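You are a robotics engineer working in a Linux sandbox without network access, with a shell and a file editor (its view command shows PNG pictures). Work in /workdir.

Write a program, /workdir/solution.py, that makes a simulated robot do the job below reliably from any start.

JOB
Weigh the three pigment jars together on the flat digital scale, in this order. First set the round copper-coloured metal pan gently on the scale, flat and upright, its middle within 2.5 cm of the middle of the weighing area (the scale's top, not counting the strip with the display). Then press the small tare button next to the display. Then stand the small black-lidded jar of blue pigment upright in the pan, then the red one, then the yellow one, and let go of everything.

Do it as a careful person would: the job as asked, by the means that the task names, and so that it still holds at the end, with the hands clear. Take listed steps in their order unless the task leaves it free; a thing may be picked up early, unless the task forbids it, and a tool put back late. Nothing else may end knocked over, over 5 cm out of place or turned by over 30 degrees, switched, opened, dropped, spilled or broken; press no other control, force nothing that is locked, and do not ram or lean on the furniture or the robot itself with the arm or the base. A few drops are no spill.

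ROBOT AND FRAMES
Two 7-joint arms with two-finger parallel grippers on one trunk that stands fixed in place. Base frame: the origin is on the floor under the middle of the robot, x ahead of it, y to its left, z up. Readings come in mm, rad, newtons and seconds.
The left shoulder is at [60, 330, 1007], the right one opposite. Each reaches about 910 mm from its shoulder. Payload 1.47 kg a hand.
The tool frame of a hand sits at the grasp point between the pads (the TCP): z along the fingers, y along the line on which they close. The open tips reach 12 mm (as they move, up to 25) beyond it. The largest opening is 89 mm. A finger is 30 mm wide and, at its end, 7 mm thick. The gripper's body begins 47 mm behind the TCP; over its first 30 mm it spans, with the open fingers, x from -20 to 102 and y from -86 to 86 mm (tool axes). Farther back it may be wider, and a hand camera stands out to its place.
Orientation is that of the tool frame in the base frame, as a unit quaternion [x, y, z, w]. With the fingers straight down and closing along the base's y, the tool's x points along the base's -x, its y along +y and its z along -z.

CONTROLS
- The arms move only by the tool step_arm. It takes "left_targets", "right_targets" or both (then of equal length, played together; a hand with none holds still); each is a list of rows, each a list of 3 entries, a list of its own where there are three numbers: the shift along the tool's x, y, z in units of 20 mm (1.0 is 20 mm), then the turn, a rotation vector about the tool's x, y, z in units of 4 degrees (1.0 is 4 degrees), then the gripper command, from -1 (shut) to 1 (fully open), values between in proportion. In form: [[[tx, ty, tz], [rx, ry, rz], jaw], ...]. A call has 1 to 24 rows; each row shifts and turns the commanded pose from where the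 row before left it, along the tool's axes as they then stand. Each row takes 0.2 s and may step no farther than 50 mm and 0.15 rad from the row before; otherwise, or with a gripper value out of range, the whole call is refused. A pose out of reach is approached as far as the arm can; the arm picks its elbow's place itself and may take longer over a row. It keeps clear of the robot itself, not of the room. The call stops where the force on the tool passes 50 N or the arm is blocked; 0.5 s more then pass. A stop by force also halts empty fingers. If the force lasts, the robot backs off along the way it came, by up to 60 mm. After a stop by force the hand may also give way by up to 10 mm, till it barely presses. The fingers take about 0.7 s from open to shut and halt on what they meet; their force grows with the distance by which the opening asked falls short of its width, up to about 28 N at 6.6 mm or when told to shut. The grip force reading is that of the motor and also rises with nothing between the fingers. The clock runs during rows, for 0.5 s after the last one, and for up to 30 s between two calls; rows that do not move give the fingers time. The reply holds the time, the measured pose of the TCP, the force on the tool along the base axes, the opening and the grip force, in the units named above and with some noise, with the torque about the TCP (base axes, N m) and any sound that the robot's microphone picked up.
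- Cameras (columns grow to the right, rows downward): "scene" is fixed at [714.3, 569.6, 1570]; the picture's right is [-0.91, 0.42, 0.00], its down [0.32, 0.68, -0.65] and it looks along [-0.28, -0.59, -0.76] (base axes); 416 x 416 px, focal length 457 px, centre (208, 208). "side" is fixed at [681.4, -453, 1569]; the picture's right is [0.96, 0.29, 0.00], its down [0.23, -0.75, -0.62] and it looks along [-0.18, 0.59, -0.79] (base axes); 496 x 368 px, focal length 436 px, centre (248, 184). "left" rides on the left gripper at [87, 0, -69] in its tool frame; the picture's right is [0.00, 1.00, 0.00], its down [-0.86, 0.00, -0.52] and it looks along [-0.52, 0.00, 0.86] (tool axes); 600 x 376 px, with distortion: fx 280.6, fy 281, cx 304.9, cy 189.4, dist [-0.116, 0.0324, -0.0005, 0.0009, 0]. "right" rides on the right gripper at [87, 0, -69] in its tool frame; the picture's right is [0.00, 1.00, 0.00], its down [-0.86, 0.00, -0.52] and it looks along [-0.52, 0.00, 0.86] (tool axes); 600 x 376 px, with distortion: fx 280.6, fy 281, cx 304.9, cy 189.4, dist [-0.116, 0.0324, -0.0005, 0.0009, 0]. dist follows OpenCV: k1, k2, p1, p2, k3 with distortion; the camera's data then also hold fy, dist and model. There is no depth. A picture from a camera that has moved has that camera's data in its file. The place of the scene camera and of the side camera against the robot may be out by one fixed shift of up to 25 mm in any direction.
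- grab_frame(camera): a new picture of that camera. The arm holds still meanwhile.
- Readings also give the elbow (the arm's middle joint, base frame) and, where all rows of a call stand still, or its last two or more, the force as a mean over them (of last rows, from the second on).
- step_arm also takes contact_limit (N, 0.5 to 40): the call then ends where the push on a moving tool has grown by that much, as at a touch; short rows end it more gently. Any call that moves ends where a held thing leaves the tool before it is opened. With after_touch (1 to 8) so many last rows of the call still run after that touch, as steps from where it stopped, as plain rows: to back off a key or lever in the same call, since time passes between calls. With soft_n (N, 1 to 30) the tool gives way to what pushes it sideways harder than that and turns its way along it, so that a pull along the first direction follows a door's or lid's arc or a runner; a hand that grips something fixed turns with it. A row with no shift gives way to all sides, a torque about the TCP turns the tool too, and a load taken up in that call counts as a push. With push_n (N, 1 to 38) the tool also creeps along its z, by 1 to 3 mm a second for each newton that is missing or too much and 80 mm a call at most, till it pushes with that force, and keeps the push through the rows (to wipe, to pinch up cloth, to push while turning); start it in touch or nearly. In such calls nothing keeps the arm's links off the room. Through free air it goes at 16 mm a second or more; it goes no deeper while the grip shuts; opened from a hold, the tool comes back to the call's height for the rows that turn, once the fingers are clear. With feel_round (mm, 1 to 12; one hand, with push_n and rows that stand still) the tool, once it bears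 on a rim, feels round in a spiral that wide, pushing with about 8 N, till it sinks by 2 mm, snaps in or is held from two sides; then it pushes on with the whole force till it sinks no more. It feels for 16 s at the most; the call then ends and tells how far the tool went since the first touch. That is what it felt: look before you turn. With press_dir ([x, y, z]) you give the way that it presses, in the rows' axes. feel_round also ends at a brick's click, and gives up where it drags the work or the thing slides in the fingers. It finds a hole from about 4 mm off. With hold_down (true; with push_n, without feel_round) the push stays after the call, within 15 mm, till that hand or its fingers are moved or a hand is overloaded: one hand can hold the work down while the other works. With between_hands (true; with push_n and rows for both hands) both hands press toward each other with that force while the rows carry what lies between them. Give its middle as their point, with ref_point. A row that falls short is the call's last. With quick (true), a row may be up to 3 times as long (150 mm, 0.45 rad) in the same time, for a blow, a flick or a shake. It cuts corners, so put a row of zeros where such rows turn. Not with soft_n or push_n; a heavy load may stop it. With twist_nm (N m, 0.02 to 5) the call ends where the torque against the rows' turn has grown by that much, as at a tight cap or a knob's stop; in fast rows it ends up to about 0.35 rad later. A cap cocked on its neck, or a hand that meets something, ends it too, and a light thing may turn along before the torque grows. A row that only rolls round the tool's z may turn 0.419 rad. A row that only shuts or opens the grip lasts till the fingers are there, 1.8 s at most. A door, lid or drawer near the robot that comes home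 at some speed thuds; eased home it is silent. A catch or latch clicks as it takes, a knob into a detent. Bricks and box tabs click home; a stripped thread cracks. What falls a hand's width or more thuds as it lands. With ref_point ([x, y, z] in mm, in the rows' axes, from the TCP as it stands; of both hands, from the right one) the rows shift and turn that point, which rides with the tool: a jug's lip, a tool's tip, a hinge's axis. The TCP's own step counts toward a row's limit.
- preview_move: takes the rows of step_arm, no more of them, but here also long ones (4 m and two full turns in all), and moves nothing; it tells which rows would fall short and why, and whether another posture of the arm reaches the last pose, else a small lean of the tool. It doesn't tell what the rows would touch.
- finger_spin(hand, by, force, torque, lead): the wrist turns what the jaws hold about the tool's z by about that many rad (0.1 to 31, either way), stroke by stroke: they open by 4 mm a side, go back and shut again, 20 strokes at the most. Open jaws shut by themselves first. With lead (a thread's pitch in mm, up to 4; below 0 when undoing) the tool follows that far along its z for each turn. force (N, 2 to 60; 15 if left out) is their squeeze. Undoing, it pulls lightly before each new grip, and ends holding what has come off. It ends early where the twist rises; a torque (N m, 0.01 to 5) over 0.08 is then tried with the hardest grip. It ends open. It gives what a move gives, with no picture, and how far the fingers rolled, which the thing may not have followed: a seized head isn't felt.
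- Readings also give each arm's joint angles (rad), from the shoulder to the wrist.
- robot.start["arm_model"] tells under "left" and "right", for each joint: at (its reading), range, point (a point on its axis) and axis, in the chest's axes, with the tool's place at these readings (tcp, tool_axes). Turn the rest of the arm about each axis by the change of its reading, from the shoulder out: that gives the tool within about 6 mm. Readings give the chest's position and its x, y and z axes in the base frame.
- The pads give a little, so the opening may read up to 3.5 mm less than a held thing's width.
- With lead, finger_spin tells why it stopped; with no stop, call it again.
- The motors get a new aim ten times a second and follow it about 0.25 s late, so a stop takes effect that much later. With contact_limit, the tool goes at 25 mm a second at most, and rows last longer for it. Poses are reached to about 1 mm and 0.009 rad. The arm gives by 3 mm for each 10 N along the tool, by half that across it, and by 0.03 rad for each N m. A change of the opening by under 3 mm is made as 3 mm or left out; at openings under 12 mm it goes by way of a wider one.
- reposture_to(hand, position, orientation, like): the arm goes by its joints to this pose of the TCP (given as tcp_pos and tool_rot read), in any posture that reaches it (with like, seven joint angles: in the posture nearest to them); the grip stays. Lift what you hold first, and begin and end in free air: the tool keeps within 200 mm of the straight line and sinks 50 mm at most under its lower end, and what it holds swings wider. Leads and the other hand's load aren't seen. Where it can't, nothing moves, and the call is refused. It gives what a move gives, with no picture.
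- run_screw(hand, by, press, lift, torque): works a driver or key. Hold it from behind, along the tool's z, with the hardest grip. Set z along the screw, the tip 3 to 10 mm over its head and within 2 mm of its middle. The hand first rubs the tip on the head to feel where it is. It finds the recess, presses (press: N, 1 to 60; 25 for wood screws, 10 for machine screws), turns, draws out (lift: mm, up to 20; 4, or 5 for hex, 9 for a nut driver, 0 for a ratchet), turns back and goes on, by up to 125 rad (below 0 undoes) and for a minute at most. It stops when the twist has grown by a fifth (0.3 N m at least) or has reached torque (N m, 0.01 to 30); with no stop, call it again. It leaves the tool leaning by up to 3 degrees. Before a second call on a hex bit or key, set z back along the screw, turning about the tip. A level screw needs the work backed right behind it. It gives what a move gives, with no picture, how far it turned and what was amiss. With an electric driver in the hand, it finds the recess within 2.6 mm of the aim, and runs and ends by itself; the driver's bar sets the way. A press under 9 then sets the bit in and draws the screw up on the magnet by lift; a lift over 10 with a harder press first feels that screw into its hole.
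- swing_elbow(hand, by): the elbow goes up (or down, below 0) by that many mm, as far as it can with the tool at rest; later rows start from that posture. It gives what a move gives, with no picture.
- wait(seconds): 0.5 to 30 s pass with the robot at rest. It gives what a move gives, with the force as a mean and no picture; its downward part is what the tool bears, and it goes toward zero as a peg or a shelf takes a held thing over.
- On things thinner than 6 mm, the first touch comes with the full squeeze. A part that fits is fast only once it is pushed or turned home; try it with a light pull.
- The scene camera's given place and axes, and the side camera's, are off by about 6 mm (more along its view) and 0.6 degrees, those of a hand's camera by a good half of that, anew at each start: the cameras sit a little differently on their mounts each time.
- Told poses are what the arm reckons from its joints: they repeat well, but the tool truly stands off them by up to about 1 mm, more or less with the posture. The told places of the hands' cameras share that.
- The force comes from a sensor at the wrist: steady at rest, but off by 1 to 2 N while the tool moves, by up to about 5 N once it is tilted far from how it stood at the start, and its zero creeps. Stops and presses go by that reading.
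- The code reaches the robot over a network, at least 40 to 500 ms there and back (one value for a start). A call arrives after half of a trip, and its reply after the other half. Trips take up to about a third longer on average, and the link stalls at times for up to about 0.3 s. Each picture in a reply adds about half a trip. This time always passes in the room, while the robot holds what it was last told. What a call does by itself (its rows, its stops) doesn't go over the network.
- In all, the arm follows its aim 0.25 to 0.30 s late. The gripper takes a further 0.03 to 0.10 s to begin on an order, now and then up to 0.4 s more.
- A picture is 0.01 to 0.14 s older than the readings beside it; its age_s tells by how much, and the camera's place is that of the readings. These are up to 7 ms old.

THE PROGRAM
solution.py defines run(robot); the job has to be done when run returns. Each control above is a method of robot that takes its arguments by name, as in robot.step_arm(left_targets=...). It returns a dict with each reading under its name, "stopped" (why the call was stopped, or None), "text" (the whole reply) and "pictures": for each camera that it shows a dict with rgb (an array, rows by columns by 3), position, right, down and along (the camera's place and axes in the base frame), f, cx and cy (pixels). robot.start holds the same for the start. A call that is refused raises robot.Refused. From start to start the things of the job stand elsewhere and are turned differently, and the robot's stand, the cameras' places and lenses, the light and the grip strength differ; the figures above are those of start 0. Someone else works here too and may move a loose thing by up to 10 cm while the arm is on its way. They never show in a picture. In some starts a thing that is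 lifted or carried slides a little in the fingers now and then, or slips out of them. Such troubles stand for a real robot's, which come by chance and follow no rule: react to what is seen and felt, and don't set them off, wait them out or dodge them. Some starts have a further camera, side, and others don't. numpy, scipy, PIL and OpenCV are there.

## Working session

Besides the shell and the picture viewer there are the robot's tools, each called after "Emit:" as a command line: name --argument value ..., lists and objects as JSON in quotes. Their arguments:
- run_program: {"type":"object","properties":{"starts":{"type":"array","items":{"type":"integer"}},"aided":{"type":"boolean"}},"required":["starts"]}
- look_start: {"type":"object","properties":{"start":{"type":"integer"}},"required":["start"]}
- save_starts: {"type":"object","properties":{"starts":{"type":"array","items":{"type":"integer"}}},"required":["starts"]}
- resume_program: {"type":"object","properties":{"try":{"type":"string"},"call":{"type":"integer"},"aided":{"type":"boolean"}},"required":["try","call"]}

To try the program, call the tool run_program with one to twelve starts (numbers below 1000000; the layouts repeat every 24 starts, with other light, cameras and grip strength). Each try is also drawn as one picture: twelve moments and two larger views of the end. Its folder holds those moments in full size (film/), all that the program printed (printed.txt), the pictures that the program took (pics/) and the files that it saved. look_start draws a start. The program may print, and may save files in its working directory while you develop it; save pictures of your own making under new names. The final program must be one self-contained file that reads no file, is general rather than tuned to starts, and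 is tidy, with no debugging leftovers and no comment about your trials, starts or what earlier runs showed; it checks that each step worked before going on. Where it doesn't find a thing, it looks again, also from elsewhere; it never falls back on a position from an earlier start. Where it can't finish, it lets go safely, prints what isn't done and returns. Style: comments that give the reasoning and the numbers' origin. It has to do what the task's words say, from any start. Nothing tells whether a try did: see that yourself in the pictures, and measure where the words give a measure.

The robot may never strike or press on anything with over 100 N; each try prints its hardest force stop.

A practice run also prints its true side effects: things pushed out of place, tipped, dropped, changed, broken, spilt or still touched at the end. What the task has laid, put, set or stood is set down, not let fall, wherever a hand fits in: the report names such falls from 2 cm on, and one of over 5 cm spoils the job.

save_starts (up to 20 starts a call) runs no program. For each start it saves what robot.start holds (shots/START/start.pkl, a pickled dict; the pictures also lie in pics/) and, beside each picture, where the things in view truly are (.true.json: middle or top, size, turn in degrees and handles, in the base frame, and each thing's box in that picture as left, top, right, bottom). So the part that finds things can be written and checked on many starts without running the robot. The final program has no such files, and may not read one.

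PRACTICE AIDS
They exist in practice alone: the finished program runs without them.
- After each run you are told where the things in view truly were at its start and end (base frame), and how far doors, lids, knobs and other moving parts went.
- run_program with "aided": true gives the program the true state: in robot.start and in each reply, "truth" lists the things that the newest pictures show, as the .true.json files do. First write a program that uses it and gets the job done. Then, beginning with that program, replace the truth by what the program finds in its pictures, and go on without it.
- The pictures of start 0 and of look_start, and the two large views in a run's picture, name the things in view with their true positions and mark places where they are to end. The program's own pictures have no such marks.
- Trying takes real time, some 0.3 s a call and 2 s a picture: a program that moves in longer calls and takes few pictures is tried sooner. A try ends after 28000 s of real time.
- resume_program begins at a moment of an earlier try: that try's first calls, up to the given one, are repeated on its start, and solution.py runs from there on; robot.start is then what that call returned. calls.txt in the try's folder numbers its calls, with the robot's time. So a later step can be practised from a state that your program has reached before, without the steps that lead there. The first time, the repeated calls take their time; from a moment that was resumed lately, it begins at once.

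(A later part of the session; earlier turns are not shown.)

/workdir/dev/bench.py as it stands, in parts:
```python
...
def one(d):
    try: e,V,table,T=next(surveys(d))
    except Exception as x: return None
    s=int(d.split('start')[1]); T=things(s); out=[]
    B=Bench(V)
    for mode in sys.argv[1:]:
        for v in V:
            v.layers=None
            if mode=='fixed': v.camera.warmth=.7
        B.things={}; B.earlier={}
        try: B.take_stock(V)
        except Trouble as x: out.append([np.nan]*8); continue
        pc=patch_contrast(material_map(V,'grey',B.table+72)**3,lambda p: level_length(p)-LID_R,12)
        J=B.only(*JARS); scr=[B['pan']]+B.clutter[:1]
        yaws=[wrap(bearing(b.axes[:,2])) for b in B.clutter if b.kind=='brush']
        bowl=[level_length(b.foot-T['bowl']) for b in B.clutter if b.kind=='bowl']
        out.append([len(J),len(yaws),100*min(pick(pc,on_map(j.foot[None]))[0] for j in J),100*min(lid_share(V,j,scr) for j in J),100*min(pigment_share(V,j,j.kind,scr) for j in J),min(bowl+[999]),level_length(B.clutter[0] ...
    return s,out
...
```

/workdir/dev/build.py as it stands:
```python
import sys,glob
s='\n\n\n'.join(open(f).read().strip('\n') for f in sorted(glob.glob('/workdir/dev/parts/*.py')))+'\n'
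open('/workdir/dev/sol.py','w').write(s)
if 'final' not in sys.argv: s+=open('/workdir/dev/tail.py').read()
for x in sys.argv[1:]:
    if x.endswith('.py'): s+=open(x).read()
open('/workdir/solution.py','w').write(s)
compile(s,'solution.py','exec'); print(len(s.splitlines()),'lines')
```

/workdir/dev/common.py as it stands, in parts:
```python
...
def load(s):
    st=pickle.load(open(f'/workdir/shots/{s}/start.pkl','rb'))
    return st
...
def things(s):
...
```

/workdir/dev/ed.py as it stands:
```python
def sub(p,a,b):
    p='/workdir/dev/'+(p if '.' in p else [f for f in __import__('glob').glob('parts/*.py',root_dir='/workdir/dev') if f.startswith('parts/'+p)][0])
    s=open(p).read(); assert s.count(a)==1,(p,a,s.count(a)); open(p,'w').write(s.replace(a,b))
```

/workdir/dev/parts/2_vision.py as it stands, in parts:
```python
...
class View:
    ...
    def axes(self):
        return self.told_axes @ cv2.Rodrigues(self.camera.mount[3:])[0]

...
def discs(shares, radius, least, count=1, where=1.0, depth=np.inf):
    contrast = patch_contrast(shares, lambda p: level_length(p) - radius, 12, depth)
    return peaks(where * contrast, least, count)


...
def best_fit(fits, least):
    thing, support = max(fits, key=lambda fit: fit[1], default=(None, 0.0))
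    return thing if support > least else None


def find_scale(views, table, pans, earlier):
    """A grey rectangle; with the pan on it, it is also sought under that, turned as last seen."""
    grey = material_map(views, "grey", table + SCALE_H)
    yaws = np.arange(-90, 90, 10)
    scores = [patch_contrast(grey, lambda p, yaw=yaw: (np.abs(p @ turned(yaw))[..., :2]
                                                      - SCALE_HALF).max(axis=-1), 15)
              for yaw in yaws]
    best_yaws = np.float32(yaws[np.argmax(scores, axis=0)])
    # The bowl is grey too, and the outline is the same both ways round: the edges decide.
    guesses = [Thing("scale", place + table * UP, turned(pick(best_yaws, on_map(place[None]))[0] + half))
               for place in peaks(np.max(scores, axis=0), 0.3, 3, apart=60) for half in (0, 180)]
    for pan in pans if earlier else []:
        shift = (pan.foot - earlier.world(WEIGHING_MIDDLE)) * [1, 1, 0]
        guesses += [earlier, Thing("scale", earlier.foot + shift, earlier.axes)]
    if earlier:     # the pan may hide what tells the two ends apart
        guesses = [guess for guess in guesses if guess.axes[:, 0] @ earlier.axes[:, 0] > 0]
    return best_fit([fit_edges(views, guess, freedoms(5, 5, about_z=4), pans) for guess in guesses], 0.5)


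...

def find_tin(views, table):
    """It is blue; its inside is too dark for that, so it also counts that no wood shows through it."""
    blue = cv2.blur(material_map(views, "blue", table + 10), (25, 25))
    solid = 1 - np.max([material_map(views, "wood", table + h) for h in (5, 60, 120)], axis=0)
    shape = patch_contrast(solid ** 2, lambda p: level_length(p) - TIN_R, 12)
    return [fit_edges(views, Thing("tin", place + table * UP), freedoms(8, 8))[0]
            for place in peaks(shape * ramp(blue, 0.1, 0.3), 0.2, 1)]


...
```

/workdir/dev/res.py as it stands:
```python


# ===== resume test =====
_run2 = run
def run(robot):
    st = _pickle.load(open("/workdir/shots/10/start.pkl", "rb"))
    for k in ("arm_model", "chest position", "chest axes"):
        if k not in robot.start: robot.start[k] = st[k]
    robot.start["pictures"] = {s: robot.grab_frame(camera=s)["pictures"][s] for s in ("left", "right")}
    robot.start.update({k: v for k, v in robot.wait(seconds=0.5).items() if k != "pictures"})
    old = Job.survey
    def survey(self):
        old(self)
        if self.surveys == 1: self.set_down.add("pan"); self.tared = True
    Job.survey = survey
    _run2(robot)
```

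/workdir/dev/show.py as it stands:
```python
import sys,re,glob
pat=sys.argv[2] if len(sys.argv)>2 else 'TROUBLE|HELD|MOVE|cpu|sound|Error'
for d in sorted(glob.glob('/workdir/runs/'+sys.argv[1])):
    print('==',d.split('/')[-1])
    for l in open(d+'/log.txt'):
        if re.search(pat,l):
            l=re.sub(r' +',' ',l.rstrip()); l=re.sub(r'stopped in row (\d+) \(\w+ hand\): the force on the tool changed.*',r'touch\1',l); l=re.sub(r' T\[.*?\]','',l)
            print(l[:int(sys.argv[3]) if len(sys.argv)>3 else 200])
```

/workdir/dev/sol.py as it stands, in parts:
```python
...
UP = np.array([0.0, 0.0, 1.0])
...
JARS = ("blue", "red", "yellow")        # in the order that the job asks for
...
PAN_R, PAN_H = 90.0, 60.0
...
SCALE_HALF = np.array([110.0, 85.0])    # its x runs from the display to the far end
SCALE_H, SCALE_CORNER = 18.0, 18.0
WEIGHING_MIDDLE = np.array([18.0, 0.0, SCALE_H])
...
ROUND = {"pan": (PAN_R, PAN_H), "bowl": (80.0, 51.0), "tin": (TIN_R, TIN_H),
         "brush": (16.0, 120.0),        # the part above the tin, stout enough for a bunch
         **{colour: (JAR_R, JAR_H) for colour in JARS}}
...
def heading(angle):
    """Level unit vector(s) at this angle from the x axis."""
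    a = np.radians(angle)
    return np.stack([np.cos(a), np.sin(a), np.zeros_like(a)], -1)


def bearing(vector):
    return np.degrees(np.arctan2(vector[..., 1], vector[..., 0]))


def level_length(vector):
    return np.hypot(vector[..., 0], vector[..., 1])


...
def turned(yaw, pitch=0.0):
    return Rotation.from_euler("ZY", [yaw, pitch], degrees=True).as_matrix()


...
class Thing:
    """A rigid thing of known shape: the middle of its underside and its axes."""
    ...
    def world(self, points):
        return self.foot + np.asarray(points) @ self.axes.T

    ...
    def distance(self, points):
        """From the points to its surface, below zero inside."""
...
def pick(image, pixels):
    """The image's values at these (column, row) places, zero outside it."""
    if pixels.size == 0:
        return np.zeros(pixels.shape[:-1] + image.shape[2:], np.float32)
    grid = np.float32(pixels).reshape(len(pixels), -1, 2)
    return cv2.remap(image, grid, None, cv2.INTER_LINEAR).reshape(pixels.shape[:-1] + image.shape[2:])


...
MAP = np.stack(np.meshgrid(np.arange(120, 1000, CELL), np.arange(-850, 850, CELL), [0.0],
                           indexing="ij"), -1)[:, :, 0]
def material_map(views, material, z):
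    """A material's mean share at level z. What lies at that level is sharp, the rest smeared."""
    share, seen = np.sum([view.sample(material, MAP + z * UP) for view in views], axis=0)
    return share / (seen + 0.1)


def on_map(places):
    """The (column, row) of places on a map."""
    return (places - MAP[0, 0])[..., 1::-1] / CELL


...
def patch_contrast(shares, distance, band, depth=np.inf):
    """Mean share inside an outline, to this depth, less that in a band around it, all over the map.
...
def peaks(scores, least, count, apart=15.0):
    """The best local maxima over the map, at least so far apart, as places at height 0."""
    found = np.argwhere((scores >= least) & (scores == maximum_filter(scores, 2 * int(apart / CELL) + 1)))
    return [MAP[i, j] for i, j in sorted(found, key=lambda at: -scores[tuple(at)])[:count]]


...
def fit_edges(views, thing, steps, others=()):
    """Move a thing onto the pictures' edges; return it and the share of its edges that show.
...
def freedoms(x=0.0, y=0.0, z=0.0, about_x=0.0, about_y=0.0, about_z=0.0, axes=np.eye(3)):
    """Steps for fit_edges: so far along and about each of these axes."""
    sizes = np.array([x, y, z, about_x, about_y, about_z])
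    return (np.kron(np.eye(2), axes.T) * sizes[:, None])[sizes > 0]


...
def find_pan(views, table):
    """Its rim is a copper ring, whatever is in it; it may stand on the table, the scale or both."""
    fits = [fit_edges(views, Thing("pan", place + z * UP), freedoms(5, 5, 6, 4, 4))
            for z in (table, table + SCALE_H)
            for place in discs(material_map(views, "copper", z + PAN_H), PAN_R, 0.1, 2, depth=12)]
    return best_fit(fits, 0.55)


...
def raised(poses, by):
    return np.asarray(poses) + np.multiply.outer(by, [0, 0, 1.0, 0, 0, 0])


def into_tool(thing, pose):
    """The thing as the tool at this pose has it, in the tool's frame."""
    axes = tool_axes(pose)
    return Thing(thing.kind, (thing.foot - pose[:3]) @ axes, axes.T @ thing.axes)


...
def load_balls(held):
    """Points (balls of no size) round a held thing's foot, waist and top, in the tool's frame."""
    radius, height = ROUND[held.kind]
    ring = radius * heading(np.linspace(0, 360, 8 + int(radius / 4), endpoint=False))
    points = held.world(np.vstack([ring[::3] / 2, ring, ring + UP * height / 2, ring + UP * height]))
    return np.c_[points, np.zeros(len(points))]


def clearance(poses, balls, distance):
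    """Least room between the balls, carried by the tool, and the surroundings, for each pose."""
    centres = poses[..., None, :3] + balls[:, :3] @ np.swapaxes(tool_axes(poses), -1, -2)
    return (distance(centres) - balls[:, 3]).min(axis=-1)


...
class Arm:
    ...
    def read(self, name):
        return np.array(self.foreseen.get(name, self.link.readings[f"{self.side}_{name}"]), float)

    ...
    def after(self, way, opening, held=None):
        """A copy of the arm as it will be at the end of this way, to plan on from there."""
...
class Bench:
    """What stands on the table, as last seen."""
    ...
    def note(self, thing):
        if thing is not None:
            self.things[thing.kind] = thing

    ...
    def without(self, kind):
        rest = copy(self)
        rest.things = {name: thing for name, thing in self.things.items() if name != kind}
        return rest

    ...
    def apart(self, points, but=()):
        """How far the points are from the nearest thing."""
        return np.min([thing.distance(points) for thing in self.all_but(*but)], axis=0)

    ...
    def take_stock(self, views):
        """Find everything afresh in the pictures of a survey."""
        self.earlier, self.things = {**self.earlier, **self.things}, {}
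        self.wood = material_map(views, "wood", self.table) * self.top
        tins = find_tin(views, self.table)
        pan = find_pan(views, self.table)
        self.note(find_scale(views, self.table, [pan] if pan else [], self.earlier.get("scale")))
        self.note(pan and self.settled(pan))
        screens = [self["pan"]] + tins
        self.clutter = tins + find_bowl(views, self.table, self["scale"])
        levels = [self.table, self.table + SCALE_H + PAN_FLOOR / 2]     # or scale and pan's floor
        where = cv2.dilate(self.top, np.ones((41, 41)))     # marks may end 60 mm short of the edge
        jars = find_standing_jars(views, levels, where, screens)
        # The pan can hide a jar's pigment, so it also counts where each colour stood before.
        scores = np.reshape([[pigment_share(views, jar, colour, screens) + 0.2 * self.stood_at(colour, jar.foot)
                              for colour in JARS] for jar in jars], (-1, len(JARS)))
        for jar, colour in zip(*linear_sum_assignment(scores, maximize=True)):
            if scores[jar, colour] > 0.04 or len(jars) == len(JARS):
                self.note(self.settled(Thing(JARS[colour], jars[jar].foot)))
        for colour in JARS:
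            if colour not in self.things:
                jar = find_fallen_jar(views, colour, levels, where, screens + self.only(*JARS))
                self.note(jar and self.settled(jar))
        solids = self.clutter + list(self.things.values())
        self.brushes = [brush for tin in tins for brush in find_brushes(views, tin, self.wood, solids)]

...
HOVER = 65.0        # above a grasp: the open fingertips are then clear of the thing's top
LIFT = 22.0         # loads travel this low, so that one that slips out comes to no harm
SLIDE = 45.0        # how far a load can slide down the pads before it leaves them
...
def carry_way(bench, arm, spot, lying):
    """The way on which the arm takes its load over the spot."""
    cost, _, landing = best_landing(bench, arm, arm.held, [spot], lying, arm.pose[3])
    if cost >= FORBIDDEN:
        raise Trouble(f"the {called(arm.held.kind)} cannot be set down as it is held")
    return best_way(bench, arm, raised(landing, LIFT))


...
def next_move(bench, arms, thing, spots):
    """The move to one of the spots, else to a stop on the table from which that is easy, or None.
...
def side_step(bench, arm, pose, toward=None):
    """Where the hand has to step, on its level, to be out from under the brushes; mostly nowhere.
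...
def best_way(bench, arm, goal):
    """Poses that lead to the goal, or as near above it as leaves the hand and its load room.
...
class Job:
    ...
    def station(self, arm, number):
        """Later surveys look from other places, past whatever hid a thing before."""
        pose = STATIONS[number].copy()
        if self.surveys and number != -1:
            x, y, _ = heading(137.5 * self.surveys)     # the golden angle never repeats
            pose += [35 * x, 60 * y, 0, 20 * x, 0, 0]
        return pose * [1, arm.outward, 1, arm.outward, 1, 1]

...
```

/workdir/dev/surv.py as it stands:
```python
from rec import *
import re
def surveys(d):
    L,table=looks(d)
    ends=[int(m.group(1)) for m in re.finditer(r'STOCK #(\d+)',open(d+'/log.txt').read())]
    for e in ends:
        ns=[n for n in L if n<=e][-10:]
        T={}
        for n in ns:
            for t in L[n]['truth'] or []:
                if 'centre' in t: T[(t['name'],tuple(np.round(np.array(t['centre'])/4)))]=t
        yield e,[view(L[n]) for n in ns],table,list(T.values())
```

Emit:
resume_program --try "016_start106" --call 120 --aided true

```text
start 106: the program ran to its end; ended at 641 s after 243 calls; force stops 0; side effects: none; picture: runs/018_start106/film.png
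truly, at the start (base frame, mm): warmer pan middle [350.0, -225.0, 810.0], turned 110.0 degrees; kitchen scale pan top [685.0, -250.0, 798.0], turned -90.0 degrees; kitchen scale tare button middle [581.0, -305.0, 799.0], slid to -0.0 (shut 0.0, open 2.0); pigment jar middle [459.0, -28.0, 816.0], turned -156.0 degrees; warmer pan top [350.0, -225.0, 786.0], turned 110.0 degrees; pigment jar middle [738.0, 131.0, 816.0], turned -11.0 degrees; pigment jar middle [605.0, -54.0, 816.0], turned -63.0 degrees; flat brush middle [376.0, 80.0, 892.0], turned -69.0 degrees; round brush middle [385.0, 89.0, 887.0], turned -68.0 degrees; flat brush middle [363.0, 85.0, 878.0], turned -71.0 degrees; brush tin middle [367.0, 105.0, 842.0], turned 90.0 degrees; mixing bowl middle [467.0, -520.0, 806.0], turned 90.0 degrees; kitchen scale middle [667.0, -250.0, 789.0], turned -90.0 degrees
truly, at the end (base frame, mm): warmer pan middle [688.0, -248.0, 828.0], turned 105.0 degrees; kitchen scale pan top [685.0, -250.0, 798.0], turned -90.0 degrees; kitchen scale tare button middle [581.0, -305.0, 799.0], slid to -0.0 (shut 0.0, open 2.0); pigment jar middle [428.0, 12.0, 816.0], turned -156.0 degrees; warmer pan top [688.0, -248.0, 804.0], turned 105.0 degrees; pigment jar middle [738.0, 131.0, 816.0], turned -11.0 degrees; pigment jar middle [605.0, -54.0, 816.0], turned -63.0 degrees; mixing bowl middle [467.0, -520.0, 806.0], turned 90.0 degrees
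truly, parts that move: kitchen scale tare button slides from 0 (shut) to 2 (open) mm: -0 at the start, -0 to -0 on the way, -0 at the end
While setting the pan on the scale: the scale is not to be seen.
While setting the pan on the scale: the scale is not to be seen.
While setting the pan on the scale: the scale is not to be seen.
While setting the pan on the scale: the scale is not to be seen.
While setting the pan on the scale: the scale is not to be seen.
While setting the pan on the scale: the scale is not to be seen.
While setting the pan on the scale: no hand can take the pan where it has to go.
While setting the pan on the scale: the scale is not to be seen.
While setting the pan on the scale: the scale is not to be seen.
While setting the pan on the scale: the scale is not to be seen.
While setting the pan on the scale: no hand can take the pan where it has to go.
Not done: setting the pan on the scale; taring the scale; standing the blue jar in the pan; standing the red jar in the pan; standing the yellow jar in the pan; checking the result.
```

```bash
cd /workdir/dev; python3 - <<'E'
from ed import sub
sub('res.py','''    Job.survey = survey
''','''    Job.survey = survey
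    init = Bench.__init__
    def binit(self, views):
        init(self, views); self.note(Thing("scale", [667, -250, self.table]))
    Bench.__init__ = binit
''')
E
python3 build.py res.py; python3 show.py '018*' 'STOCK|^   [sp]' 120 | head -30
```

```text
1732 lines
== 018_start106
 STOCK #20 table 779.6 brushes []
 pan [ 687.2 -246.3 795.9] lean 2 err [-0.3 1. -2.1] tilt 0
 STOCK #40 table 779.6 brushes []
 pan [ 687.1 -246. 795.7] lean 2 err [-0.3 1. -2.3] tilt 0
 STOCK #60 table 779.6 brushes []
 pan [ 686.6 -246.2 796. ] lean 2 err [-0.8 0.7 -2. ] tilt 0
 STOCK #80 table 779.6 brushes []
 pan [ 686.8 -245.7 794.9] lean 2 err [-0.8 1.3 -3.1] tilt 0
 STOCK #100 table 779.6 brushes []
 pan [ 687.3 -246.5 796.4] lean 2 err [-0.2 0.6 -1.6] tilt 0
 STOCK #120 table 779.6 brushes []
 pan [ 686.2 -245.7 795.6] lean 3 err [-1.3 1. -2.4] tilt 0
 STOCK #140 table 779.6 brushes [70, 80, -70, -60]
 scale [ 980.8 -609.7 779.6] lean 0 err [ 313.8 -359.7 -0.4] tilt 0
 pan [ 686.7 -245.7 794.8] lean 2 err [-0.7 1.4 -3.2] tilt 0
 STOCK #160 table 779.6 brushes [70, 80, -70, -60]
 pan [ 686.7 -246.4 796. ] lean 2 err [-0.7 0.6 -2. ] tilt 0
 STOCK #180 table 779.6 brushes [70, 80, -70, -60]
 pan [ 686.3 -245.7 795.3] lean 2 err [-1.3 1.2 -2.7] tilt 0
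 STOCK #200 table 779.6 brushes [70, 80, -70, -60]
 pan [ 687.2 -246.1 796. ] lean 2 err [-0.2 0.8 -2. ] tilt 0
 STOCK #220 table 779.6 brushes [20, -70]
 scale [ 981.5 -594.8 779.6] lean 0 err [ 314.5 -344.8 -0.4] tilt 0
 pan [ 687. -246.1 796.4] lean 2 err [-0.6 0.8 -1.6] tilt 0
 STOCK #240 table 779.6 brushes [10, 60, 70, 80, 180, -70, -60, -30, -20]
 scale [ 982.1 -608.6 779.6] lean 0 err [ 315.1 -358.6 -0.4] tilt 0
 pan [ 687.3 -246. 795.5] lean 2 err [-0.2 1.2 -2.5] tilt 0
```

Emit:
resume_program --try "016_start106" --call 120 --aided true

```text
start 106: the program ran to its end; ended at 521 s after 118 calls; force stops 0; side effects: none; picture: runs/019_start106/film.png
truly, at the start (base frame, mm): warmer pan middle [350.0, -225.0, 810.0], turned 110.0 degrees; kitchen scale pan top [685.0, -250.0, 798.0], turned -90.0 degrees; kitchen scale tare button middle [581.0, -305.0, 799.0], slid to -0.0 (shut 0.0, open 2.0); pigment jar middle [459.0, -28.0, 816.0], turned -156.0 degrees; warmer pan top [350.0, -225.0, 786.0], turned 110.0 degrees; pigment jar middle [738.0, 131.0, 816.0], turned -11.0 degrees; pigment jar middle [605.0, -54.0, 816.0], turned -63.0 degrees; flat brush middle [376.0, 80.0, 892.0], turned -69.0 degrees; round brush middle [385.0, 89.0, 887.0], turned -68.0 degrees; flat brush middle [363.0, 85.0, 878.0], turned -71.0 degrees; brush tin middle [367.0, 105.0, 842.0], turned 90.0 degrees; mixing bowl middle [467.0, -520.0, 806.0], turned 90.0 degrees; kitchen scale middle [667.0, -250.0, 789.0], turned -90.0 degrees
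truly, at the end (base frame, mm): warmer pan middle [688.0, -248.0, 828.0], turned 105.0 degrees; kitchen scale pan top [685.0, -250.0, 798.0], turned -90.0 degrees; kitchen scale tare button middle [581.0, -305.0, 799.0], slid to -0.0 (shut 0.0, open 2.0); pigment jar middle [728.0, -243.0, 840.0], turned -135.0 degrees; warmer pan top [688.0, -248.0, 804.0], turned 105.0 degrees; pigment jar middle [674.0, -283.0, 840.0], turned 50.0 degrees; pigment jar middle [665.0, -216.0, 840.0], turned -64.0 degrees; mixing bowl middle [467.0, -520.0, 806.0], turned 90.0 degrees
truly, parts that move: kitchen scale tare button slides from 0 (shut) to 2 (open) mm: -0 at the start, -0 to -0 on the way, -0 at the end
All done.
```

```bash
cd /workdir/dev; python3 show.py '019*' 'TROUBLE|MOVE|SIDE|WAY|HELD|STOCK' 150 | head -12; cat > t21.py <<'E'
# scale search with the pan on it, knowing only its rough heading
from surv import *
from multiprocessing import Pool
def one(d):
  o=[]; B=None
  s=int(d.split('start')[1]); T0=things(s)
  try: S=list(surveys(d))
  except Exception: return ''
  for e,V,table,T in S[:4]:
    B=B or Bench(V)
    pan=find_pan(V,B.table)
    if not pan or level_length(pan.foot-T0['area'])>170: continue
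    sc=[t for t in T if t['name']=='kitchen scale']; true=np.array(sc[0]['centre']) if sc else T0['area']-[18,0,0]
    grey = material_map(V, "grey", B.table + SCALE_H); r=f'{d[-12:]} #{e} pan off {level_length(pan.foot-T0["area"]):.0f}'
    for R_,val in((0,0),(100,.5),(110,.5),(100,.7)):
        g=grey.copy(); g[level_length(MAP-pan.foot)<R_]=val
        yaws = np.arange(-90, 90, 10)
        scores = [patch_contrast(g, lambda p, yaw=yaw: (np.abs(p @ turned(yaw))[..., :2]- SCALE_HALF).max(axis=-1), 15) for yaw in yaws]
        by=np.float32(yaws[np.argmax(scores, axis=0)]); M=np.max(scores,axis=0)*cv2.dilate(B.top,np.ones((41,41)))
        P=peaks(M,.15,3,apart=60); p=min(P,key=lambda p:level_length(p-true),default=None)
        if p is None: r+=' | none'; continue
        y=pick(by,on_map(p[None]))[0]; f,sup=fit_edges(V,Thing('scale',p+B.table*UP,turned(y)),freedoms(5,5,about_z=4),[pan])
        r+=f' | {pick(np.float32(M),on_map(p[None]))[0]:.2f} d{level_length(p-true):.0f} y{y:.0f} fit {level_length(f.foot-true):.0f} {sup:.2f}'
    o.append(r)
  return '\n'.join(o)
with Pool(2) as P: print('\n'.join(x for x in P.map(one,sorted(glob.glob('/workdir/runs/01[456]_*')),1) if x))
E
time python3 t21.py
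```

```text
== 019_start106
 STOCK #20 table 779.9 brushes [60, -170, -70, -60]
 MOVE blue cost 3.74 right grasp [428.1 12.9 829.9 -20. -40. 0. ] spot [ 447. -121. 779.9]
 SIDE [428.1 12.9 829.9 -20. -40. 0. ] [ 9.4 -3.4]
 WAY n20 strain 0.00 armroom 136 zmax 1149
 SIDE [428.6 11.6 852.8 -20.4 -40. -0.2] [ 13.3 -78.9]
 WAY n13 strain 0.00 armroom 90 zmax 853
 MOVE blue cost 0.74 right grasp [ 446.7 -121.7 829.9 10. 10. 0. ] spot [ 728.4 -242. 803.9]
 WAY n12 strain 0.00 armroom 167 zmax 964
 WAY n18 strain 0.00 armroom 133 zmax 965
 MOVE red cost 1.95 left grasp [737.4 131.2 829.9 -10. 10. 0. ] spot [ 450. -121. 779.9]
 WAY n17 strain 0.00 armroom 233 zmax 1150
s/014_start0 #127 pan off 1 | 0.38 d31 y-90 fit 28 0.37 | 0.38 d1 y0 fit 1 0.87 | 0.37 d28 y-90 fit 34 0.36 | 0.50 d1 y0 fit 1 0.87
s/014_start0 #152 pan off 1 | 0.42 d2 y0 fit 1 0.82 | 0.44 d2 y0 fit 1 0.82 | 0.38 d28 y-90 fit 31 0.36 | 0.56 d2 y0 fit 1 0.82
s/014_start0 #172 pan off 1 | 0.38 d25 y20 fit 2 0.90 | 0.39 d4 y0 fit 1 0.90 | 0.36 d28 y-90 fit 33 0.46 | 0.52 d4 y0 fit 1 0.90
s/014_start1 #109 pan off 3 | 0.45 d259 y-80 fit 276 0.23 | 0.45 d259 y-80 fit 276 0.23 | 0.45 d259 y-80 fit 276 0.23 | 0.50 d2 y0 fit 1 0.88
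s/014_start1 #181 pan off 3 | 0.59 d357 y60 fit 367 0.28 | 0.59 d357 y60 fit 367 0.28 | 0.59 d357 y60 fit 367 0.28 | 0.47 d7 y0 fit 0 0.90
/014_start11 #103 pan off 1 | 0.44 d249 y-80 fit 235 0.25 | 0.44 d249 y-80 fit 235 0.25 | 0.44 d249 y-80 fit 235 0.25 | 0.54 d1 y0 fit 1 0.91
s/014_start2 #59 pan off 79 | 0.47 d240 y-80 fit 236 0.19 | 0.44 d28 y-90 fit 31 0.38 | 0.44 d23 y-90 fit 30 0.41 | 0.48 d24 y-90 fit 31 0.39
s/014_start3 #123 pan off 1 | 0.45 d249 y80 fit 230 0.22 | 0.45 d249 y80 fit 230 0.22 | 0.43 d250 y80 fit 229 0.22 | 0.52 d3 y0 fit 1 0.93
s/014_start6 #148 pan off 1 | 0.46 d251 y-80 fit 236 0.19 | 0.46 d251 y-80 fit 236 0.19 | 0.46 d251 y-80 fit 236 0.19 | 0.49 d2 y0 fit 1 0.91
s/014_start6 #180 pan off 2 | 0.41 d1 y0 fit 1 0.91 | 0.36 d27 y-90 fit 36 0.38 | 0.37 d26 y-90 fit 37 0.38 | 0.49 d1 y0 fit 1 0.91
s/014_start6 #215 pan off 1 | 0.60 d353 y70 fit 342 0.29 | 0.37 d27 y-90 fit 30 0.44 | 0.38 d26 y-90 fit 31 0.44 | 0.48 d1 y0 fit 2 0.86
s/014_start7 #120 pan off 3 | 0.42 d248 y-90 fit 256 0.25 | 0.42 d248 y-90 fit 256 0.25 | 0.42 d248 y-90 fit 256 0.25 | 0.51 d4 y0 fit 1 0.91
s/014_start7 #222 pan off 3 | 0.46 d3 y0 fit 1 0.90 | 0.58 d350 y70 fit 344 0.23 | 0.58 d350 y70 fit 344 0.23 | 0.50 d5 y0 fit 1 0.90
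s/014_start7 #248 pan off 3 | 0.48 d29 y0 fit 17 0.65 | 0.57 d357 y70 fit 368 0.27 | 0.57 d357 y70 fit 368 0.27 | 0.47 d26 y0 fit 17 0.65
s/014_start8 #124 pan off 3 | 0.27 d3 y0 fit 2 0.85 | 0.45 d2 y0 fit 2 0.85 | 0.37 d26 y-90 fit 31 0.33 | 0.58 d2 y0 fit 2 0.85
s/014_start8 #144 pan off 3 | 0.59 d357 y20 fit 363 0.29 | 0.43 d2 y0 fit 1 0.85 | 0.37 d29 y-90 fit 32 0.47 | 0.55 d2 y0 fit 1 0.85
/015_start10 #59 pan off 162 | 0.73 d1 y0 fit 1 0.98 | 0.67 d1 y0 fit 1 0.98 | 0.64 d1 y0 fit 1 0.98 | 0.66 d1 y0 fit 1 0.98
/015_start12 #172 pan off 2 | 0.40 d308 y0 fit 296 0.43 | 0.39 d2 y0 fit 1 0.87 | 0.40 d308 y0 fit 296 0.43 | 0.52 d2 y0 fit 1 0.87
/015_start13 #131 pan off 3 | 0.40 d2 y0 fit 2 0.83 | 0.42 d3 y0 fit 2 0.83 | 0.60 d350 y70 fit 355 0.20 | 0.55 d2 y0 fit 2 0.83
/015_start15 #59 pan off 98 | 0.51 d5 y0 fit 0 0.86 | 0.46 d4 y10 fit 0 0.86 | 0.45 d6 y10 fit 0 0.86 | 0.44 d4 y10 fit 0 0.86
/015_start15 #79 pan off 98 | 0.53 d9 y10 fit 0 0.88 | 0.49 d4 y10 fit 0 0.88 | 0.47 d6 y10 fit 0 0.88 | 0.46 d2 y10 fit 0 0.88
/015_start15 #99 pan off 98 | 0.51 d9 y10 fit 0 0.86 | 0.47 d1 y10 fit 0 0.86 | 0.46 d6 y10 fit 0 0.86 | 0.44 d1 y10 fit 0 0.86
/015_start16 #158 pan off 4 | 0.40 d38 y-90 fit 37 0.41 | 0.40 d3 y0 fit 2 0.90 | 0.40 d313 y80 fit 317 0.19 | 0.53 d1 y0 fit 2 0.90
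s/015_start4 #186 pan off 7 | 0.58 d357 y70 fit 350 0.22 | 0.37 d1 y0 fit 3 0.96 | 0.33 d25 y-90 fit 34 0.41 | 0.50 d1 y0 fit 3 0.96
s/015_start5 #128 pan off 2 | 0.38 d5 y0 fit 1 0.90 | 0.46 d5 y0 fit 1 0.90 | 0.38 d25 y-90 fit 28 0.38 | 0.59 d5 y0 fit 1 0.90
s/015_start5 #148 pan off 1 | 0.37 d28 y-90 fit 30 0.44 | 0.43 d2 y0 fit 0 0.89 | 0.39 d25 y-90 fit 30 0.43 | 0.55 d5 y0 fit 0 0.89
s/015_start9 #141 pan off 5 | 0.46 d5 y0 fit 2 0.92 | 0.44 d265 y-80 fit 259 0.24 | 0.44 d277 y-90 fit 281 0.28 | 0.53 d2 y0 fit 2 0.92
016_start106 #91 pan off 4 | 0.60 d349 y70 fit 344 0.25 | 0.45 d3 y0 fit 1 0.86 | 0.38 d25 y-90 fit 29 0.35 | 0.58 d4 y0 fit 1 0.86
016_start106 #120 pan off 4 | 0.56 d349 y70 fit 343 0.23 | 0.44 d4 y0 fit 0 0.92 | 0.36 d25 y-90 fit 32 0.37 | 0.57 d4 y0 fit 0 0.92
016_start106 #140 pan off 4 | 0.39 d318 y80 fit 321 0.18 | 0.44 d4 y0 fit 1 0.88 | 0.39 d318 y80 fit 321 0.18 | 0.57 d4 y0 fit 1 0.88
016_start108 #91 pan off 2 | 0.60 d335 y-90 fit 344 0.21 | 0.44 d2 y0 fit 0 0.84 | 0.60 d335 y-90 fit 344 0.21 | 0.57 d2 y0 fit 0 0.84
016_start108 #111 pan off 1 | 0.42 d313 y0 fit 314 0.35 | 0.45 d5 y0 fit 0 0.89 | 0.42 d313 y0 fit 314 0.35 | 0.58 d5 y0 fit 0 0.89
016_start109 #154 pan off 2 | 0.38 d2 y0 fit 0 0.86 | 0.40 d4 y0 fit 0 0.86 | 0.40 d294 y-90 fit 305 0.27 | 0.53 d4 y0 fit 0 0.86
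016_start109 #174 pan off 1 | 0.46 d3 y0 fit 1 0.83 | 0.44 d1 y0 fit 1 0.83 | 0.56 d350 y70 fit 354 0.20 | 0.57 d1 y0 fit 1 0.83
016_start109 #219 pan off 41 | 0.42 d5 y0 fit 0 0.97 | 0.41 d5 y0 fit 0 0.97 | 0.55 d357 y70 fit 364 0.23 | 0.54 d5 y0 fit 0 0.97
016_start110 #106 pan off 1 | 0.32 d233 y80 fit 230 0.23 | 0.44 d1 y0 fit 1 0.85 | 0.36 d27 y-90 fit 31 0.41 | 0.57 d1 y0 fit 1 0.85
016_start111 #131 pan off 4 | 0.42 d254 y-80 fit 261 0.23 | 0.42 d254 y-80 fit 261 0.23 | 0.42 d254 y-80 fit 261 0.23 | 0.51 d2 y0 fit 1 0.88
real	1m59.106s
user	3m46.562s
sys	0m5.230s
```

```bash
cd /workdir/dev; python3 - <<'E'
from ed import sub
s=open('parts/2_vision.py').read()
a=s.index('def find_scale'); b=s.index('def find_tin')
s=s[:a]+'''def find_scale(views, table, where, pans, earlier):
    """A grey rectangle; what the pan hides may well be grey too.

    The bowl is grey as well, and the outline is the same both ways round: the edges decide.
    The pan can hide those that tell the ends apart, so once seen, it counts as turned little."""
    grey = material_map(views, "grey", table + SCALE_H)
    for pan in pans:
        grey[level_length(MAP - pan.foot) < PAN_R + 10] = 0.7
    yaws, ends, guesses = np.arange(-90, 90, 10), (0, 180), []
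    if earlier:
        yaws, ends, guesses = bearing(earlier.axes[:, 0]) + np.arange(-40, 41, 10), (0,), [earlier]
    scores = [patch_contrast(grey, lambda p, yaw=yaw: (np.abs(p @ turned(yaw))[..., :2]
                                                      - SCALE_HALF).max(axis=-1), 15)
              for yaw in yaws]
    best_yaws = np.float32(yaws[np.argmax(scores, axis=0)])
    guesses += [Thing("scale", place + table * UP, turned(pick(best_yaws, on_map(place[None]))[0] + end))
                for place in peaks(where * np.max(scores, axis=0), 0.3, 4, apart=60) for end in ends]
    return best_fit([fit_edges(views, guess, freedoms(5, 5, about_z=4), pans) for guess in guesses], 0.55)


def find_bowl(views, table, where, scale):
    radius, height = ROUND["bowl"]
    white = material_map(views, "white", table + height)
    white[scale.distance(MAP + table * UP) <= 0] = 0        # its steel can glare white
    return [Thing("bowl", place + table * UP) for place in discs(white, radius - 2, 0.35, 1, where)]


'''+s[b:]
open('parts/2_vision.py','w').write(s)
sub('4','''        where = cv2.dilate(self.top, np.ones((41, 41)))     # marks may end 60 mm short of the edge
''','')
sub('4','''        tins = find_tin(views, self.table)
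''','''        where = cv2.dilate(self.top, np.ones((41, 41)))     # marks may end 60 mm short of the edge
        tins = find_tin(views, self.table)
''')
sub('4','find_scale(views, self.table, [pan]','find_scale(views, self.table, where, [pan]')
sub('4','find_bowl(views, self.table, self["scale"])','find_bowl(views, self.table, where, self["scale"])')
sub('bench.py',"for b in B.clutter if b.kind=='brush'","for b in B.brushes")
E
python3 build.py; (time python3 bench.py rel | tr '\n' ';') 2>&1 | tail -5; for s in 107 110 102; do python3 show.py "016_start$s" 'TROUBLE|MOVE|sound' 150; done
```

```text
1713 lines
jars brushes disc lid pig bowl tin warmth;0 [ 3  7 81 98 38  1  1 66];1 [ 3  3 81 99 55  2  1 65];2 [ 3  3 87 99 58  2  2 67];3 [ 3  3 83 99 54  1  0 68];4 [ 3  4 78 99 42  2  1 66];5 [ 3  3 71 99 53  2  1 67];6 [ 3  5 80 98 63  2  1 66];10 [ 3  4 82 98 49  1  1 67];14 [ 3  3 73 98 43  2  0 75];21 [ 3  3 58 98 52  2  0 64];22 [ 3  5 74 97 43  2  1 53];23 [ 3  3 65 99 45  3  2 65];7 [ 3  1 79 97 40  2  1 72];8 [ 3  8 82 99 55  2  2 55];13 [ 3  4 82 99 42  3  0 71];11 [ 3  5 85 99 50  0  1 68];12 [ 3  5 76 99 51  1  1 66];15 [ 3  3 85 98 51  2  1 65];16 [ 3  3 85 99 45  2  0 76];17 [ 3  2 80 98 43  1  2 59];18 [ 3  2 80 99 50  3  0 69];19 [ 3  3 78 98 50  2  2 67];20 [ 3  3 79 98 57  1  1 70];9 [ 3  2 82 98 36  1  2 71];41 [ 3  3 81 98 43  1  1 69];65 [ 3  3 81 98 43  3  1 68];100 [ 3  3 81 99 44  1  1 66];101 [ 3  4 70 98 62  2  1 66];102 [ 3  6 81 99 62  2  1 70];103 [ 3  2 70 95 43  2  2 64];104 [ 3  9 80 99 51  1  1 53];105 [ 3  5 78 98 39  1  0 68];107 [ 3  3 83 99 46  0  1 61];108 [ 3  5 74 98 54  1  0 66];109 [ 3  3 81 99 41  1  1 57];110 [ 3  3 74 98 50  1  1 66];111 [ 3  3 86 98 53  1  2 63];[[ 3.  4. 79. 99. 49.  2.  1. 66.]];
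real	2m11.887s
user	4m17.521s
sys	0m1.351s
== 016_start107
 MOVE pan cost 0.48 right grasp [ 377.5 -163.4 821.2 40. 0. 8. ] spot [ 667.7 -204.1 797.2]
 TROUBLE the pan is not where it was expected
 MOVE pan cost 1.52 right grasp [ 364.1 -120.8 821.2 20. 0. 8. ] spot [ 399. -247. 779.2]
 TROUBLE the pan did not come up with the hand
 MOVE pan cost 1.52 right grasp [ 369.8 -117.6 821.2 20. 0. 8. ] spot [ 402. -247. 779.2]
 TROUBLE the pan has slipped out
 MOVE pan cost 0.40 right grasp [ 386.6 -157.7 821.2 10. 0. -8. ] spot [ 667.7 -204.8 797.2]
 MOVE blue cost 0.59 right grasp [543.5 -9. 829.2 10. 0. 0. ] spot [ 710.7 -198. 803.2]
 MOVE red cost 2.40 left grasp [531.4 228.1 829.2 -30. 0. 0. ] spot [426. -55. 779.2]
 MOVE red cost 0.56 right grasp [427.5 -55.4 829.2 70. 0. 0. ] spot [ 655.5 -244.2 803.2]
 MOVE yellow cost 2.29 right grasp [690.3 143.2 829.2 60. 30. 0. ] spot [ 642.5 -173.8 803.2]
== 016_start110
 MOVE pan cost 0.51 right grasp [ 390.4 -239.9 820.9 40. 0. 8. ] spot [ 710.7 -150. 796.9]
 MOVE blue cost 1.56 right grasp [315.5 88.1 828.9 140. 0. 0. ] spot [ 700.7 -191.6 802.9]
 TROUBLE the blue jar did not come up with the hand
 MOVE blue cost 3.69 left grasp [316.4 89.5 828.9 40. 60. 0. ] spot [432. -49. 778.9]
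 MOVE blue cost 0.83 right grasp [431.5 -49.6 828.9 70. 0. 0. ] spot [ 700. -190.3 802.9]
 MOVE red cost 1.33 right grasp [694.7 19.6 828.9 60. 20. 0. ] spot [ 747.8 -132. 802.9]
 MOVE yellow cost 1.94 left grasp [577.5 236.6 828.9 -30. 0. 0. ] spot [504. 14. 778.9]
 MOVE yellow cost 0.77 right grasp [503.9 12.8 828.9 -50. 0. 0. ] spot [ 685.9 -118.3 802.9]
== 016_start102
 MOVE pan cost 0.49 right grasp [ 348.8 -117.5 821.6 40. 0. 8. ] spot [ 667.2 -189.1 797.6]
 TROUBLE the pan is not where it was expected
 MOVE pan cost 0.51 right grasp [ 384.1 -152.8 821.6 50. 0. 8. ] spot [ 667.2 -189.1 797.6]
 TROUBLE the right hand ended 9 mm off its aim (stopped in row 5 (right hand): the held thing left the tool; the commanded pose is now the measured on
 MOVE pan cost 0.43 right grasp [310.1 -27.9 821.6 20. 0. -8. ] spot [ 667.2 -189.7 797.6]
 MOVE blue cost 0.81 right grasp [ 364.4 -222.6 829.6 10. 0. 0. ] spot [ 710. -181. 803.6]
 MOVE red cost 1.95 left grasp [599.1 205.1 829.6 -90. 20. 0. ] spot [ 640.1 -158.5 803.6]
 MOVE yellow cost 1.59 right grasp [440.7 28.8 829.6 90. 10. 0. ] spot [ 657.8 -226.5 803.6]
```

```bash
cd /workdir/dev; for s in 107 110; do grep -B7 -E 'TROUBLE the (pan|blue jar) (did not come|has slipped)' /workdir/runs/016_start$s/log.txt | sed -E 's/ +/ /g; s/ q\[.*\]//' | cut -c1-230; echo; done; grep -B5 'held thing left' /workdir/runs/016_start102/log.txt | sed -E 's/ +/ /g; s/ q\[[^]]*\]//' | cut -c1-200; for s in 101 102 105 107; do grep -E -B1 -A7 'TROUBLE the pan is not where' /workdir/runs/016_start$s/log.txt | grep FIT | cut -c1-100;  grep -E '^   pan' /workdir/runs/016_start$s/log.txt; done
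```

```text
 FIT pan n2 #52 sup 0.97 at [334.4 -41.3 779.2] shift [-0.6 -0.4 0. ] lean 0.0 
 #53 t128 step r n15 8 [ 364.5 -121.8 822.2 19.9 0.1 8.1] F[0. 0.4 0.3] T[-6. 0. -1.] gap 40.0 G0.1 
 FIT pan n2 #54 sup 0.82 at [333.7 -42.1 779.2] shift [-0.7 -0.8 0. ] lean 0.0 
 #55 t130 wait r n0 [ 364.6 -121.9 822.3 19.9 0.1 8.1] F[0.1 0.3 0.1] T[-5. 1. 0.] gap 40.0 G0.1 
 #56 t131 step r n2 [ 364.3 -122.2 822.1 20.4 -0. 6.9] F[-0.7 0.6 0. ] T[-82. -18. 0.] gap 5.2 G27.2 
 #57 t133 step r n6 [ 365.8 -121.8 846.7 20.2 0.4 7.3] F[2. 0.5 2.1] T[-37. -24. 3.] gap 3.5 G25.6 
 #58 t135 wait r n0 [ 365.8 -121.8 846.7 20.2 0.3 7.2] F[2.6 0.7 2.6] T[-36. -29. 3.] gap 3.5 G25.3 
 TROUBLE the pan did not come up with the hand
--
 #100 t222 step r n2 [ 420.2 -288.3 1123. 20.2 -0.1 6.9] F[-0.2 0. -9.1] T[-72. -24. -1.] gap 3.2 G25.4 
 #101 t223 step r n2 [ 426.2 -308.3 1123.5 19.6 0.2 6.4] F[ 0. 0.4 -8.5] T[-79. -23. -2.] gap 3.2 G25.2 
 #102 t224 step r n2 [ 432.7 -326.7 1123.3 20.1 0.1 6.6] F[ 0. 0.5 -8.7] T[-79. -25. -2.] gap 3.2 G25.4 
 FIT pan n4 #103 sup 0.97 at [ 404.4 -245.3 1083.9] shift [1.8 0.9 2.7] lean 1.8 
 #104 t226 step r n2 [ 430.3 -326.8 1123.8 20.1 -0.5 5. ] F[ 0.2 0.2 -9. ] T[-73. -21. -3.] gap 3.2 G25.3 
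 #105 t232 step r n24 12.0 [ 428.8 -326.9 1009.7 20.1 -0.6 5.1] F[ 0. 0.2 -8.9] T[-74. -24. 0.] gap 3.2 G26.1 
 #106 t235 step r n24 12.0 [ 429.4 -326.4 957. 20. -0.6 4.4] F[-0.1 0.4 0. ] T[-5. -2. -2.] gap 0.0 G21.4 stopped in row 12 (right hand): the held thing left the tool; the commanded pose is now the measured one
 TROUBLE the pan has slipped out

 #72 t132 step r n24 8 [314.7 88.2 873.9 140.2 -0. 0.1] F[-0.6 -0.1 -0.3] T[ 1. -11. 0.] gap 88.3 G0.0 
 #73 t135 step r n10 8 [314.8 88.3 829.2 139.8 0.2 -0.2] F[-0.3 -0.1 0. ] T[ 2. -6. 0.] gap 88.3 G0.0 
 FIT blue n2 #74 sup 0.71 at [317.2 87.7 778.9] shift [ 2.1 -0.9 0. ] lean 0.0 
 #75 t136 wait r n0 [314.9 88.5 829.5 139.8 0.2 -0.3] F[-0.4 -0.1 0. ] T[ 1. -8. -1.] gap 88.3 G0.0 
 #76 t138 step r n2 [314.9 88.5 829.5 139.8 0.2 -0.2] F[-0.2 -0.1 -0.1] T[ 2. -8. 0.] gap 54.7 G22.3 
 #77 t140 step r n6 [315.4 88.4 852. 139.8 0.2 -0.3] F[ 0.1 0.3 -0.3] T[-3. 0. -1.] gap 54.4 G16.8 
 #78 t141 wait r n0 [315.3 88.2 852.1 139.8 0.2 -0.3] F[0.3 0.4 0.3] T[-3. -5. 0.] gap 54.4 G21.3 
 TROUBLE the blue jar did not come up with the hand

 #55 t118 wait r n0 [ 384. -152.9 821.4 49.9 -0.1 7.9] F[-0.3 0.2 -0.1] T[-2. -3. 0.] gap 40.0 G0.1 
 #56 t120 step r n2 [ 384.4 -153.3 821.3 49.9 -0.1 6.5] F[ 0.6 -1.5 0. ] T[-55. -64. -1.] gap 3.2 G25.3 
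 #57 t122 step r n6 [ 384.9 -153.3 842.8 50. 0. 7.7] F[ 0. -0.1 -9. ] T[-48. -58. -1.] gap 3.2 G24.9 
 #58 t123 wait r n0 [ 384.9 -153.5 843.1 49.9 -0.1 8. ] F[-0.3 0.2 -9. ] T[-51. -61. -1.] gap 3.2 G25.6 
 WAY n17 strain 0.00 armroom 225 zmax 947
 #59 t125 step r n6 [ 404.8 -151.7 931.3 47.6 -0.1 7.8] F[ 0. 0.5 -0.1] T[-6. 0. 0.] gap 0.0 G22.1 stopped in row 5 (right hand): the held thing left the tool; the commanded pose is now the measured o
 TROUBLE the right hand ended 9 mm off its aim (stopped in row 5 (right hand): the held thing left the tool; the commanded pose is now the measured one)
 FIT pan n2 #27 sup 0.21 at [ 400.8 -135.3  780.2] shift [25.   7.6  0. ] lean 0.0 
   pan [ 375.8 -143.   780.2] lean 0 
   pan [ 399.9 -191.5  780.2] lean 0 
 FIT pan n2 #27 sup 0.09 at [289.6 -49.4 779.6] shift [-4.6  3.   0. ] lean 0.0 
   pan [294.2 -52.4 779.6] lean 0 
   pan [319.  -98.2 779.6] lean 0 
   pan [ 339.1 -107.8  779.6] lean 0 
 FIT pan n2 #27 sup 0.07 at [ 307.5 -103.1  779.1] shift [17.2  3.9  0. ] lean 0.0 
   pan [ 290.3 -107.   779.1] lean 0 
   pan [ 340.9 -110.2  779.1] lean 0 
 FIT pan n2 #27 sup 0.18 at [ 335.2 -100.   779.2] shift [12.3 -1.8  0. ] lean 0.0 
   pan [322.9 -98.3 779.2] lean 0 
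   pan [335.  -40.9 779.2] lean 0 
   pan [340.7 -37.7 779.2] lean 0 
   pan [ 401.4 -241.4  779.2] lean 0 
```

```bash
cd /workdir/dev; cat > t22.py <<'E'
# how high is the pan carried, also after it has been moved?
import sys,time; sys.path.insert(0,'/workdir/dev')
from common import *
from sol import *
from multiprocessing import Pool
np.set_printoptions(suppress=True,precision=0,linewidth=200)
class R: pass
def setup(s):
    r=R(); r.start=load(s); J=Job(r); T=things(s); B=J.bench=Bench.__new__(Bench); B.table=780.; B.things={}
    f=lambda k:[*T[k][:2],780]
    B.note(Thing('scale',T['area']-WEIGHING_MIDDLE))
    for k in ('pan',)+JARS: B.note(Thing(k,f(k)))
    tin=Thing('tin',f('tin')); B.clutter=[tin,Thing('bowl',f('bowl'))]; B.brushes=[Thing('brush',tin.world(39*heading(y)+125*UP),turned(y,30)) for y in(-80.,-70.,-60.)]
    B.wood=np.float32((MAP[...,0]>T['area'][0]-480)&(MAP[...,0]<T['area'][0]+170)&(MAP[...,1]<T['area'][1]+455))
    J.arms=[a.after(np.linspace(a.pose,J.station(a,-1),20),89.) for a in J.arms]
    return J,B,T
def shove(B,T,kind,rng):
    for _ in range(100):
        p=B[kind].foot+rng.uniform(35,100)*heading(rng.uniform(0,360)); r=ROUND[kind][0]
        if B.apart(p+5*UP,[kind])>r+8 and T['area'][0]-470+r<p[0]<T['area'][0]+160-r and p[1]<T['area'][1]+445-r: B.note(Thing(kind,p)); return
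def one(s):
  o=[]; rng=np.random.default_rng(s); t=time.time()
  for k in range(5):
    J,B,T=setup(s)
    if k: shove(B,T,'pan',rng)
    m=next_move(B,J.arms,B['pan'],[T['area']])
    if not m: o.append('NONE'); continue
    rd=m.arm.after([m.arm.pose],40); w=best_way(B,rd,raised(side_step(B,rd,m.grasp),HOVER))
    ld=m.arm.after([*w,m.grasp,raised(m.grasp,LIFT)],40,into_tool(m.thing,m.grasp)); B2=B.without('pan'); c=np.array(carry_way(B2,ld,m.spot,m.lying))
    dense=np.concatenate(np.linspace(c[:-1],c[1:],8,axis=1))
    o.append(f"{'' if m.spot[2]>790 else 'r'}{c[:,2].max()-m.grasp[2]:.0f}/{clearance(dense,load_balls(ld.held),B2.apart).min():.0f}")
  return f'{s}: '+' '.join(o)+f' ({time.time()-t:.0f}s)'
if __name__=='__main__':
  with Pool(2) as P: print('\n'.join(P.map(one,range(24),1)))
E
time python3 t22.py | paste - - -
```

```text
0: 41/16 41/14 40/20 41/18 41/15 (3s)	1: 40/18 40/15 41/16 41/20 41/15 (3s)	2: 40/18 41/19 41/14 41/18 40/16 (3s)
3: 41/18 41/18 40/19 40/16 41/15 (3s)	4: 40/17 40/19 40/15 41/17 40/19 (3s)	5: 41/18 40/17 41/19 40/19 40/16 (3s)
6: 125/20 125/23 123/20 123/21 125/22 (4s)	7: 41/15 41/14 41/14 41/19 40/15 (3s)	8: 41/18 40/16 103/9 40/20 40/20 (3s)
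9: 40/20 41/20 40/15 103/9 41/18 (3s)	10: 41/18 40/15 41/16 40/15 41/17 (3s)	11: 40/19 41/16 41/17 41/17 41/15 (3s)
12: 41/17 41/15 41/16 41/17 41/14 (3s)	13: 41/16 41/18 40/21 40/18 41/17 (3s)	14: 40/20 40/18 41/17 41/18 41/17 (3s)
15: 41/19 41/18 41/17 40/18 41/17 (3s)	16: 40/18 41/19 41/15 41/16 41/18 (3s)	17: 41/19 40/17 40/20 40/15 41/17 (3s)
18: 41/19 40/20 41/18 41/17 41/19 (3s)	19: 41/19 40/17 41/18 41/20 40/18 (3s)	20: 40/16 41/18 40/18 41/18 41/19 (3s)
21: 41/16 41/19 41/21 41/9 41/11 (4s)	22: 41/14 41/11 41/15 41/16 40/16 (3s)	23: 41/17 41/19 41/15 103/10 41/16 (3s)
real	0m37.605s
user	1m11.401s
sys	0m1.086s
```

```bash
cd /workdir/dev; python3 - <<'E'
from ed import sub
sub('4','''    for bulge in (0.0, -0.15, 0.15, -0.35, 0.35):
        track = start + np.outer(shares, goal - start) + np.outer(bulge * bow, aside)
''','''    for bulge, swerve in product((0.0, -0.08, 0.08, -0.18, 0.18, -0.35, 0.35), (0.0, -0.08, 0.08) if props else (0.0,)):
        track = start + np.outer(shares, goal - start) + np.outer(bulge * bow + swerve * np.sin(2 * np.pi * shares), aside)
''')
sub('4','''            blocked |= clearance(tiers, load, bench.room) < 14
            blocked |= clearance(raised(tiers, 10 - SLIDE), load, partial(bench.apart, but=props)) < 14
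''','''            least = np.minimum(clearance(start, load, bench.room) - 1 + 0.1 * level_length(tiers - start), 10)
            blocked |= clearance(tiers, load, bench.room) < np.where(least < 10, least, 14)
            blocked |= clearance(raised(tiers, 10 - SLIDE), load, partial(bench.apart, but=props)) < least
''')
E
python3 build.py; time python3 t22.py | paste - - -
```

```text
1714 lines
0: 41/16 41/14 40/20 41/18 41/15 (7s)	1: 40/18 40/15 41/16 41/20 41/15 (7s)	2: 40/18 41/19 41/14 41/19 40/16 (7s)
3: 41/18 41/18 40/19 40/16 41/15 (7s)	4: 40/17 40/19 40/15 41/17 40/19 (7s)	5: 41/18 40/17 41/19 40/19 40/16 (7s)
6: 119/15 117/16 83/15 115/18 87/14 (8s)	7: 41/15 41/14 41/14 41/19 40/15 (7s)	8: 41/18 40/16 41/9 40/20 40/20 (6s)
9: 40/20 41/20 40/15 41/9 41/18 (7s)	10: 41/18 40/15 41/16 40/15 41/17 (7s)	11: 40/19 41/16 41/17 41/17 41/15 (7s)
12: 41/17 41/15 41/16 41/17 41/14 (6s)	13: 41/16 41/18 40/14 40/18 41/17 (8s)	14: 40/20 40/18 41/17 41/18 41/17 (7s)
15: 41/19 41/18 41/17 40/18 41/17 (7s)	16: 40/18 41/19 41/15 41/16 41/18 (7s)	17: 41/19 40/17 40/20 40/15 41/17 (7s)
18: 41/19 40/20 41/18 41/17 41/19 (6s)	19: 41/19 40/17 41/18 41/20 40/18 (7s)	20: 40/16 41/18 40/18 41/18 41/19 (6s)
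21: 41/16 41/19 41/14 41/9 41/11 (7s)	22: 41/14 41/11 41/15 41/16 40/16 (6s)	23: 41/17 41/19 41/15 40/10 41/16 (6s)
real	1m24.760s
user	2m40.499s
sys	0m2.800s
```

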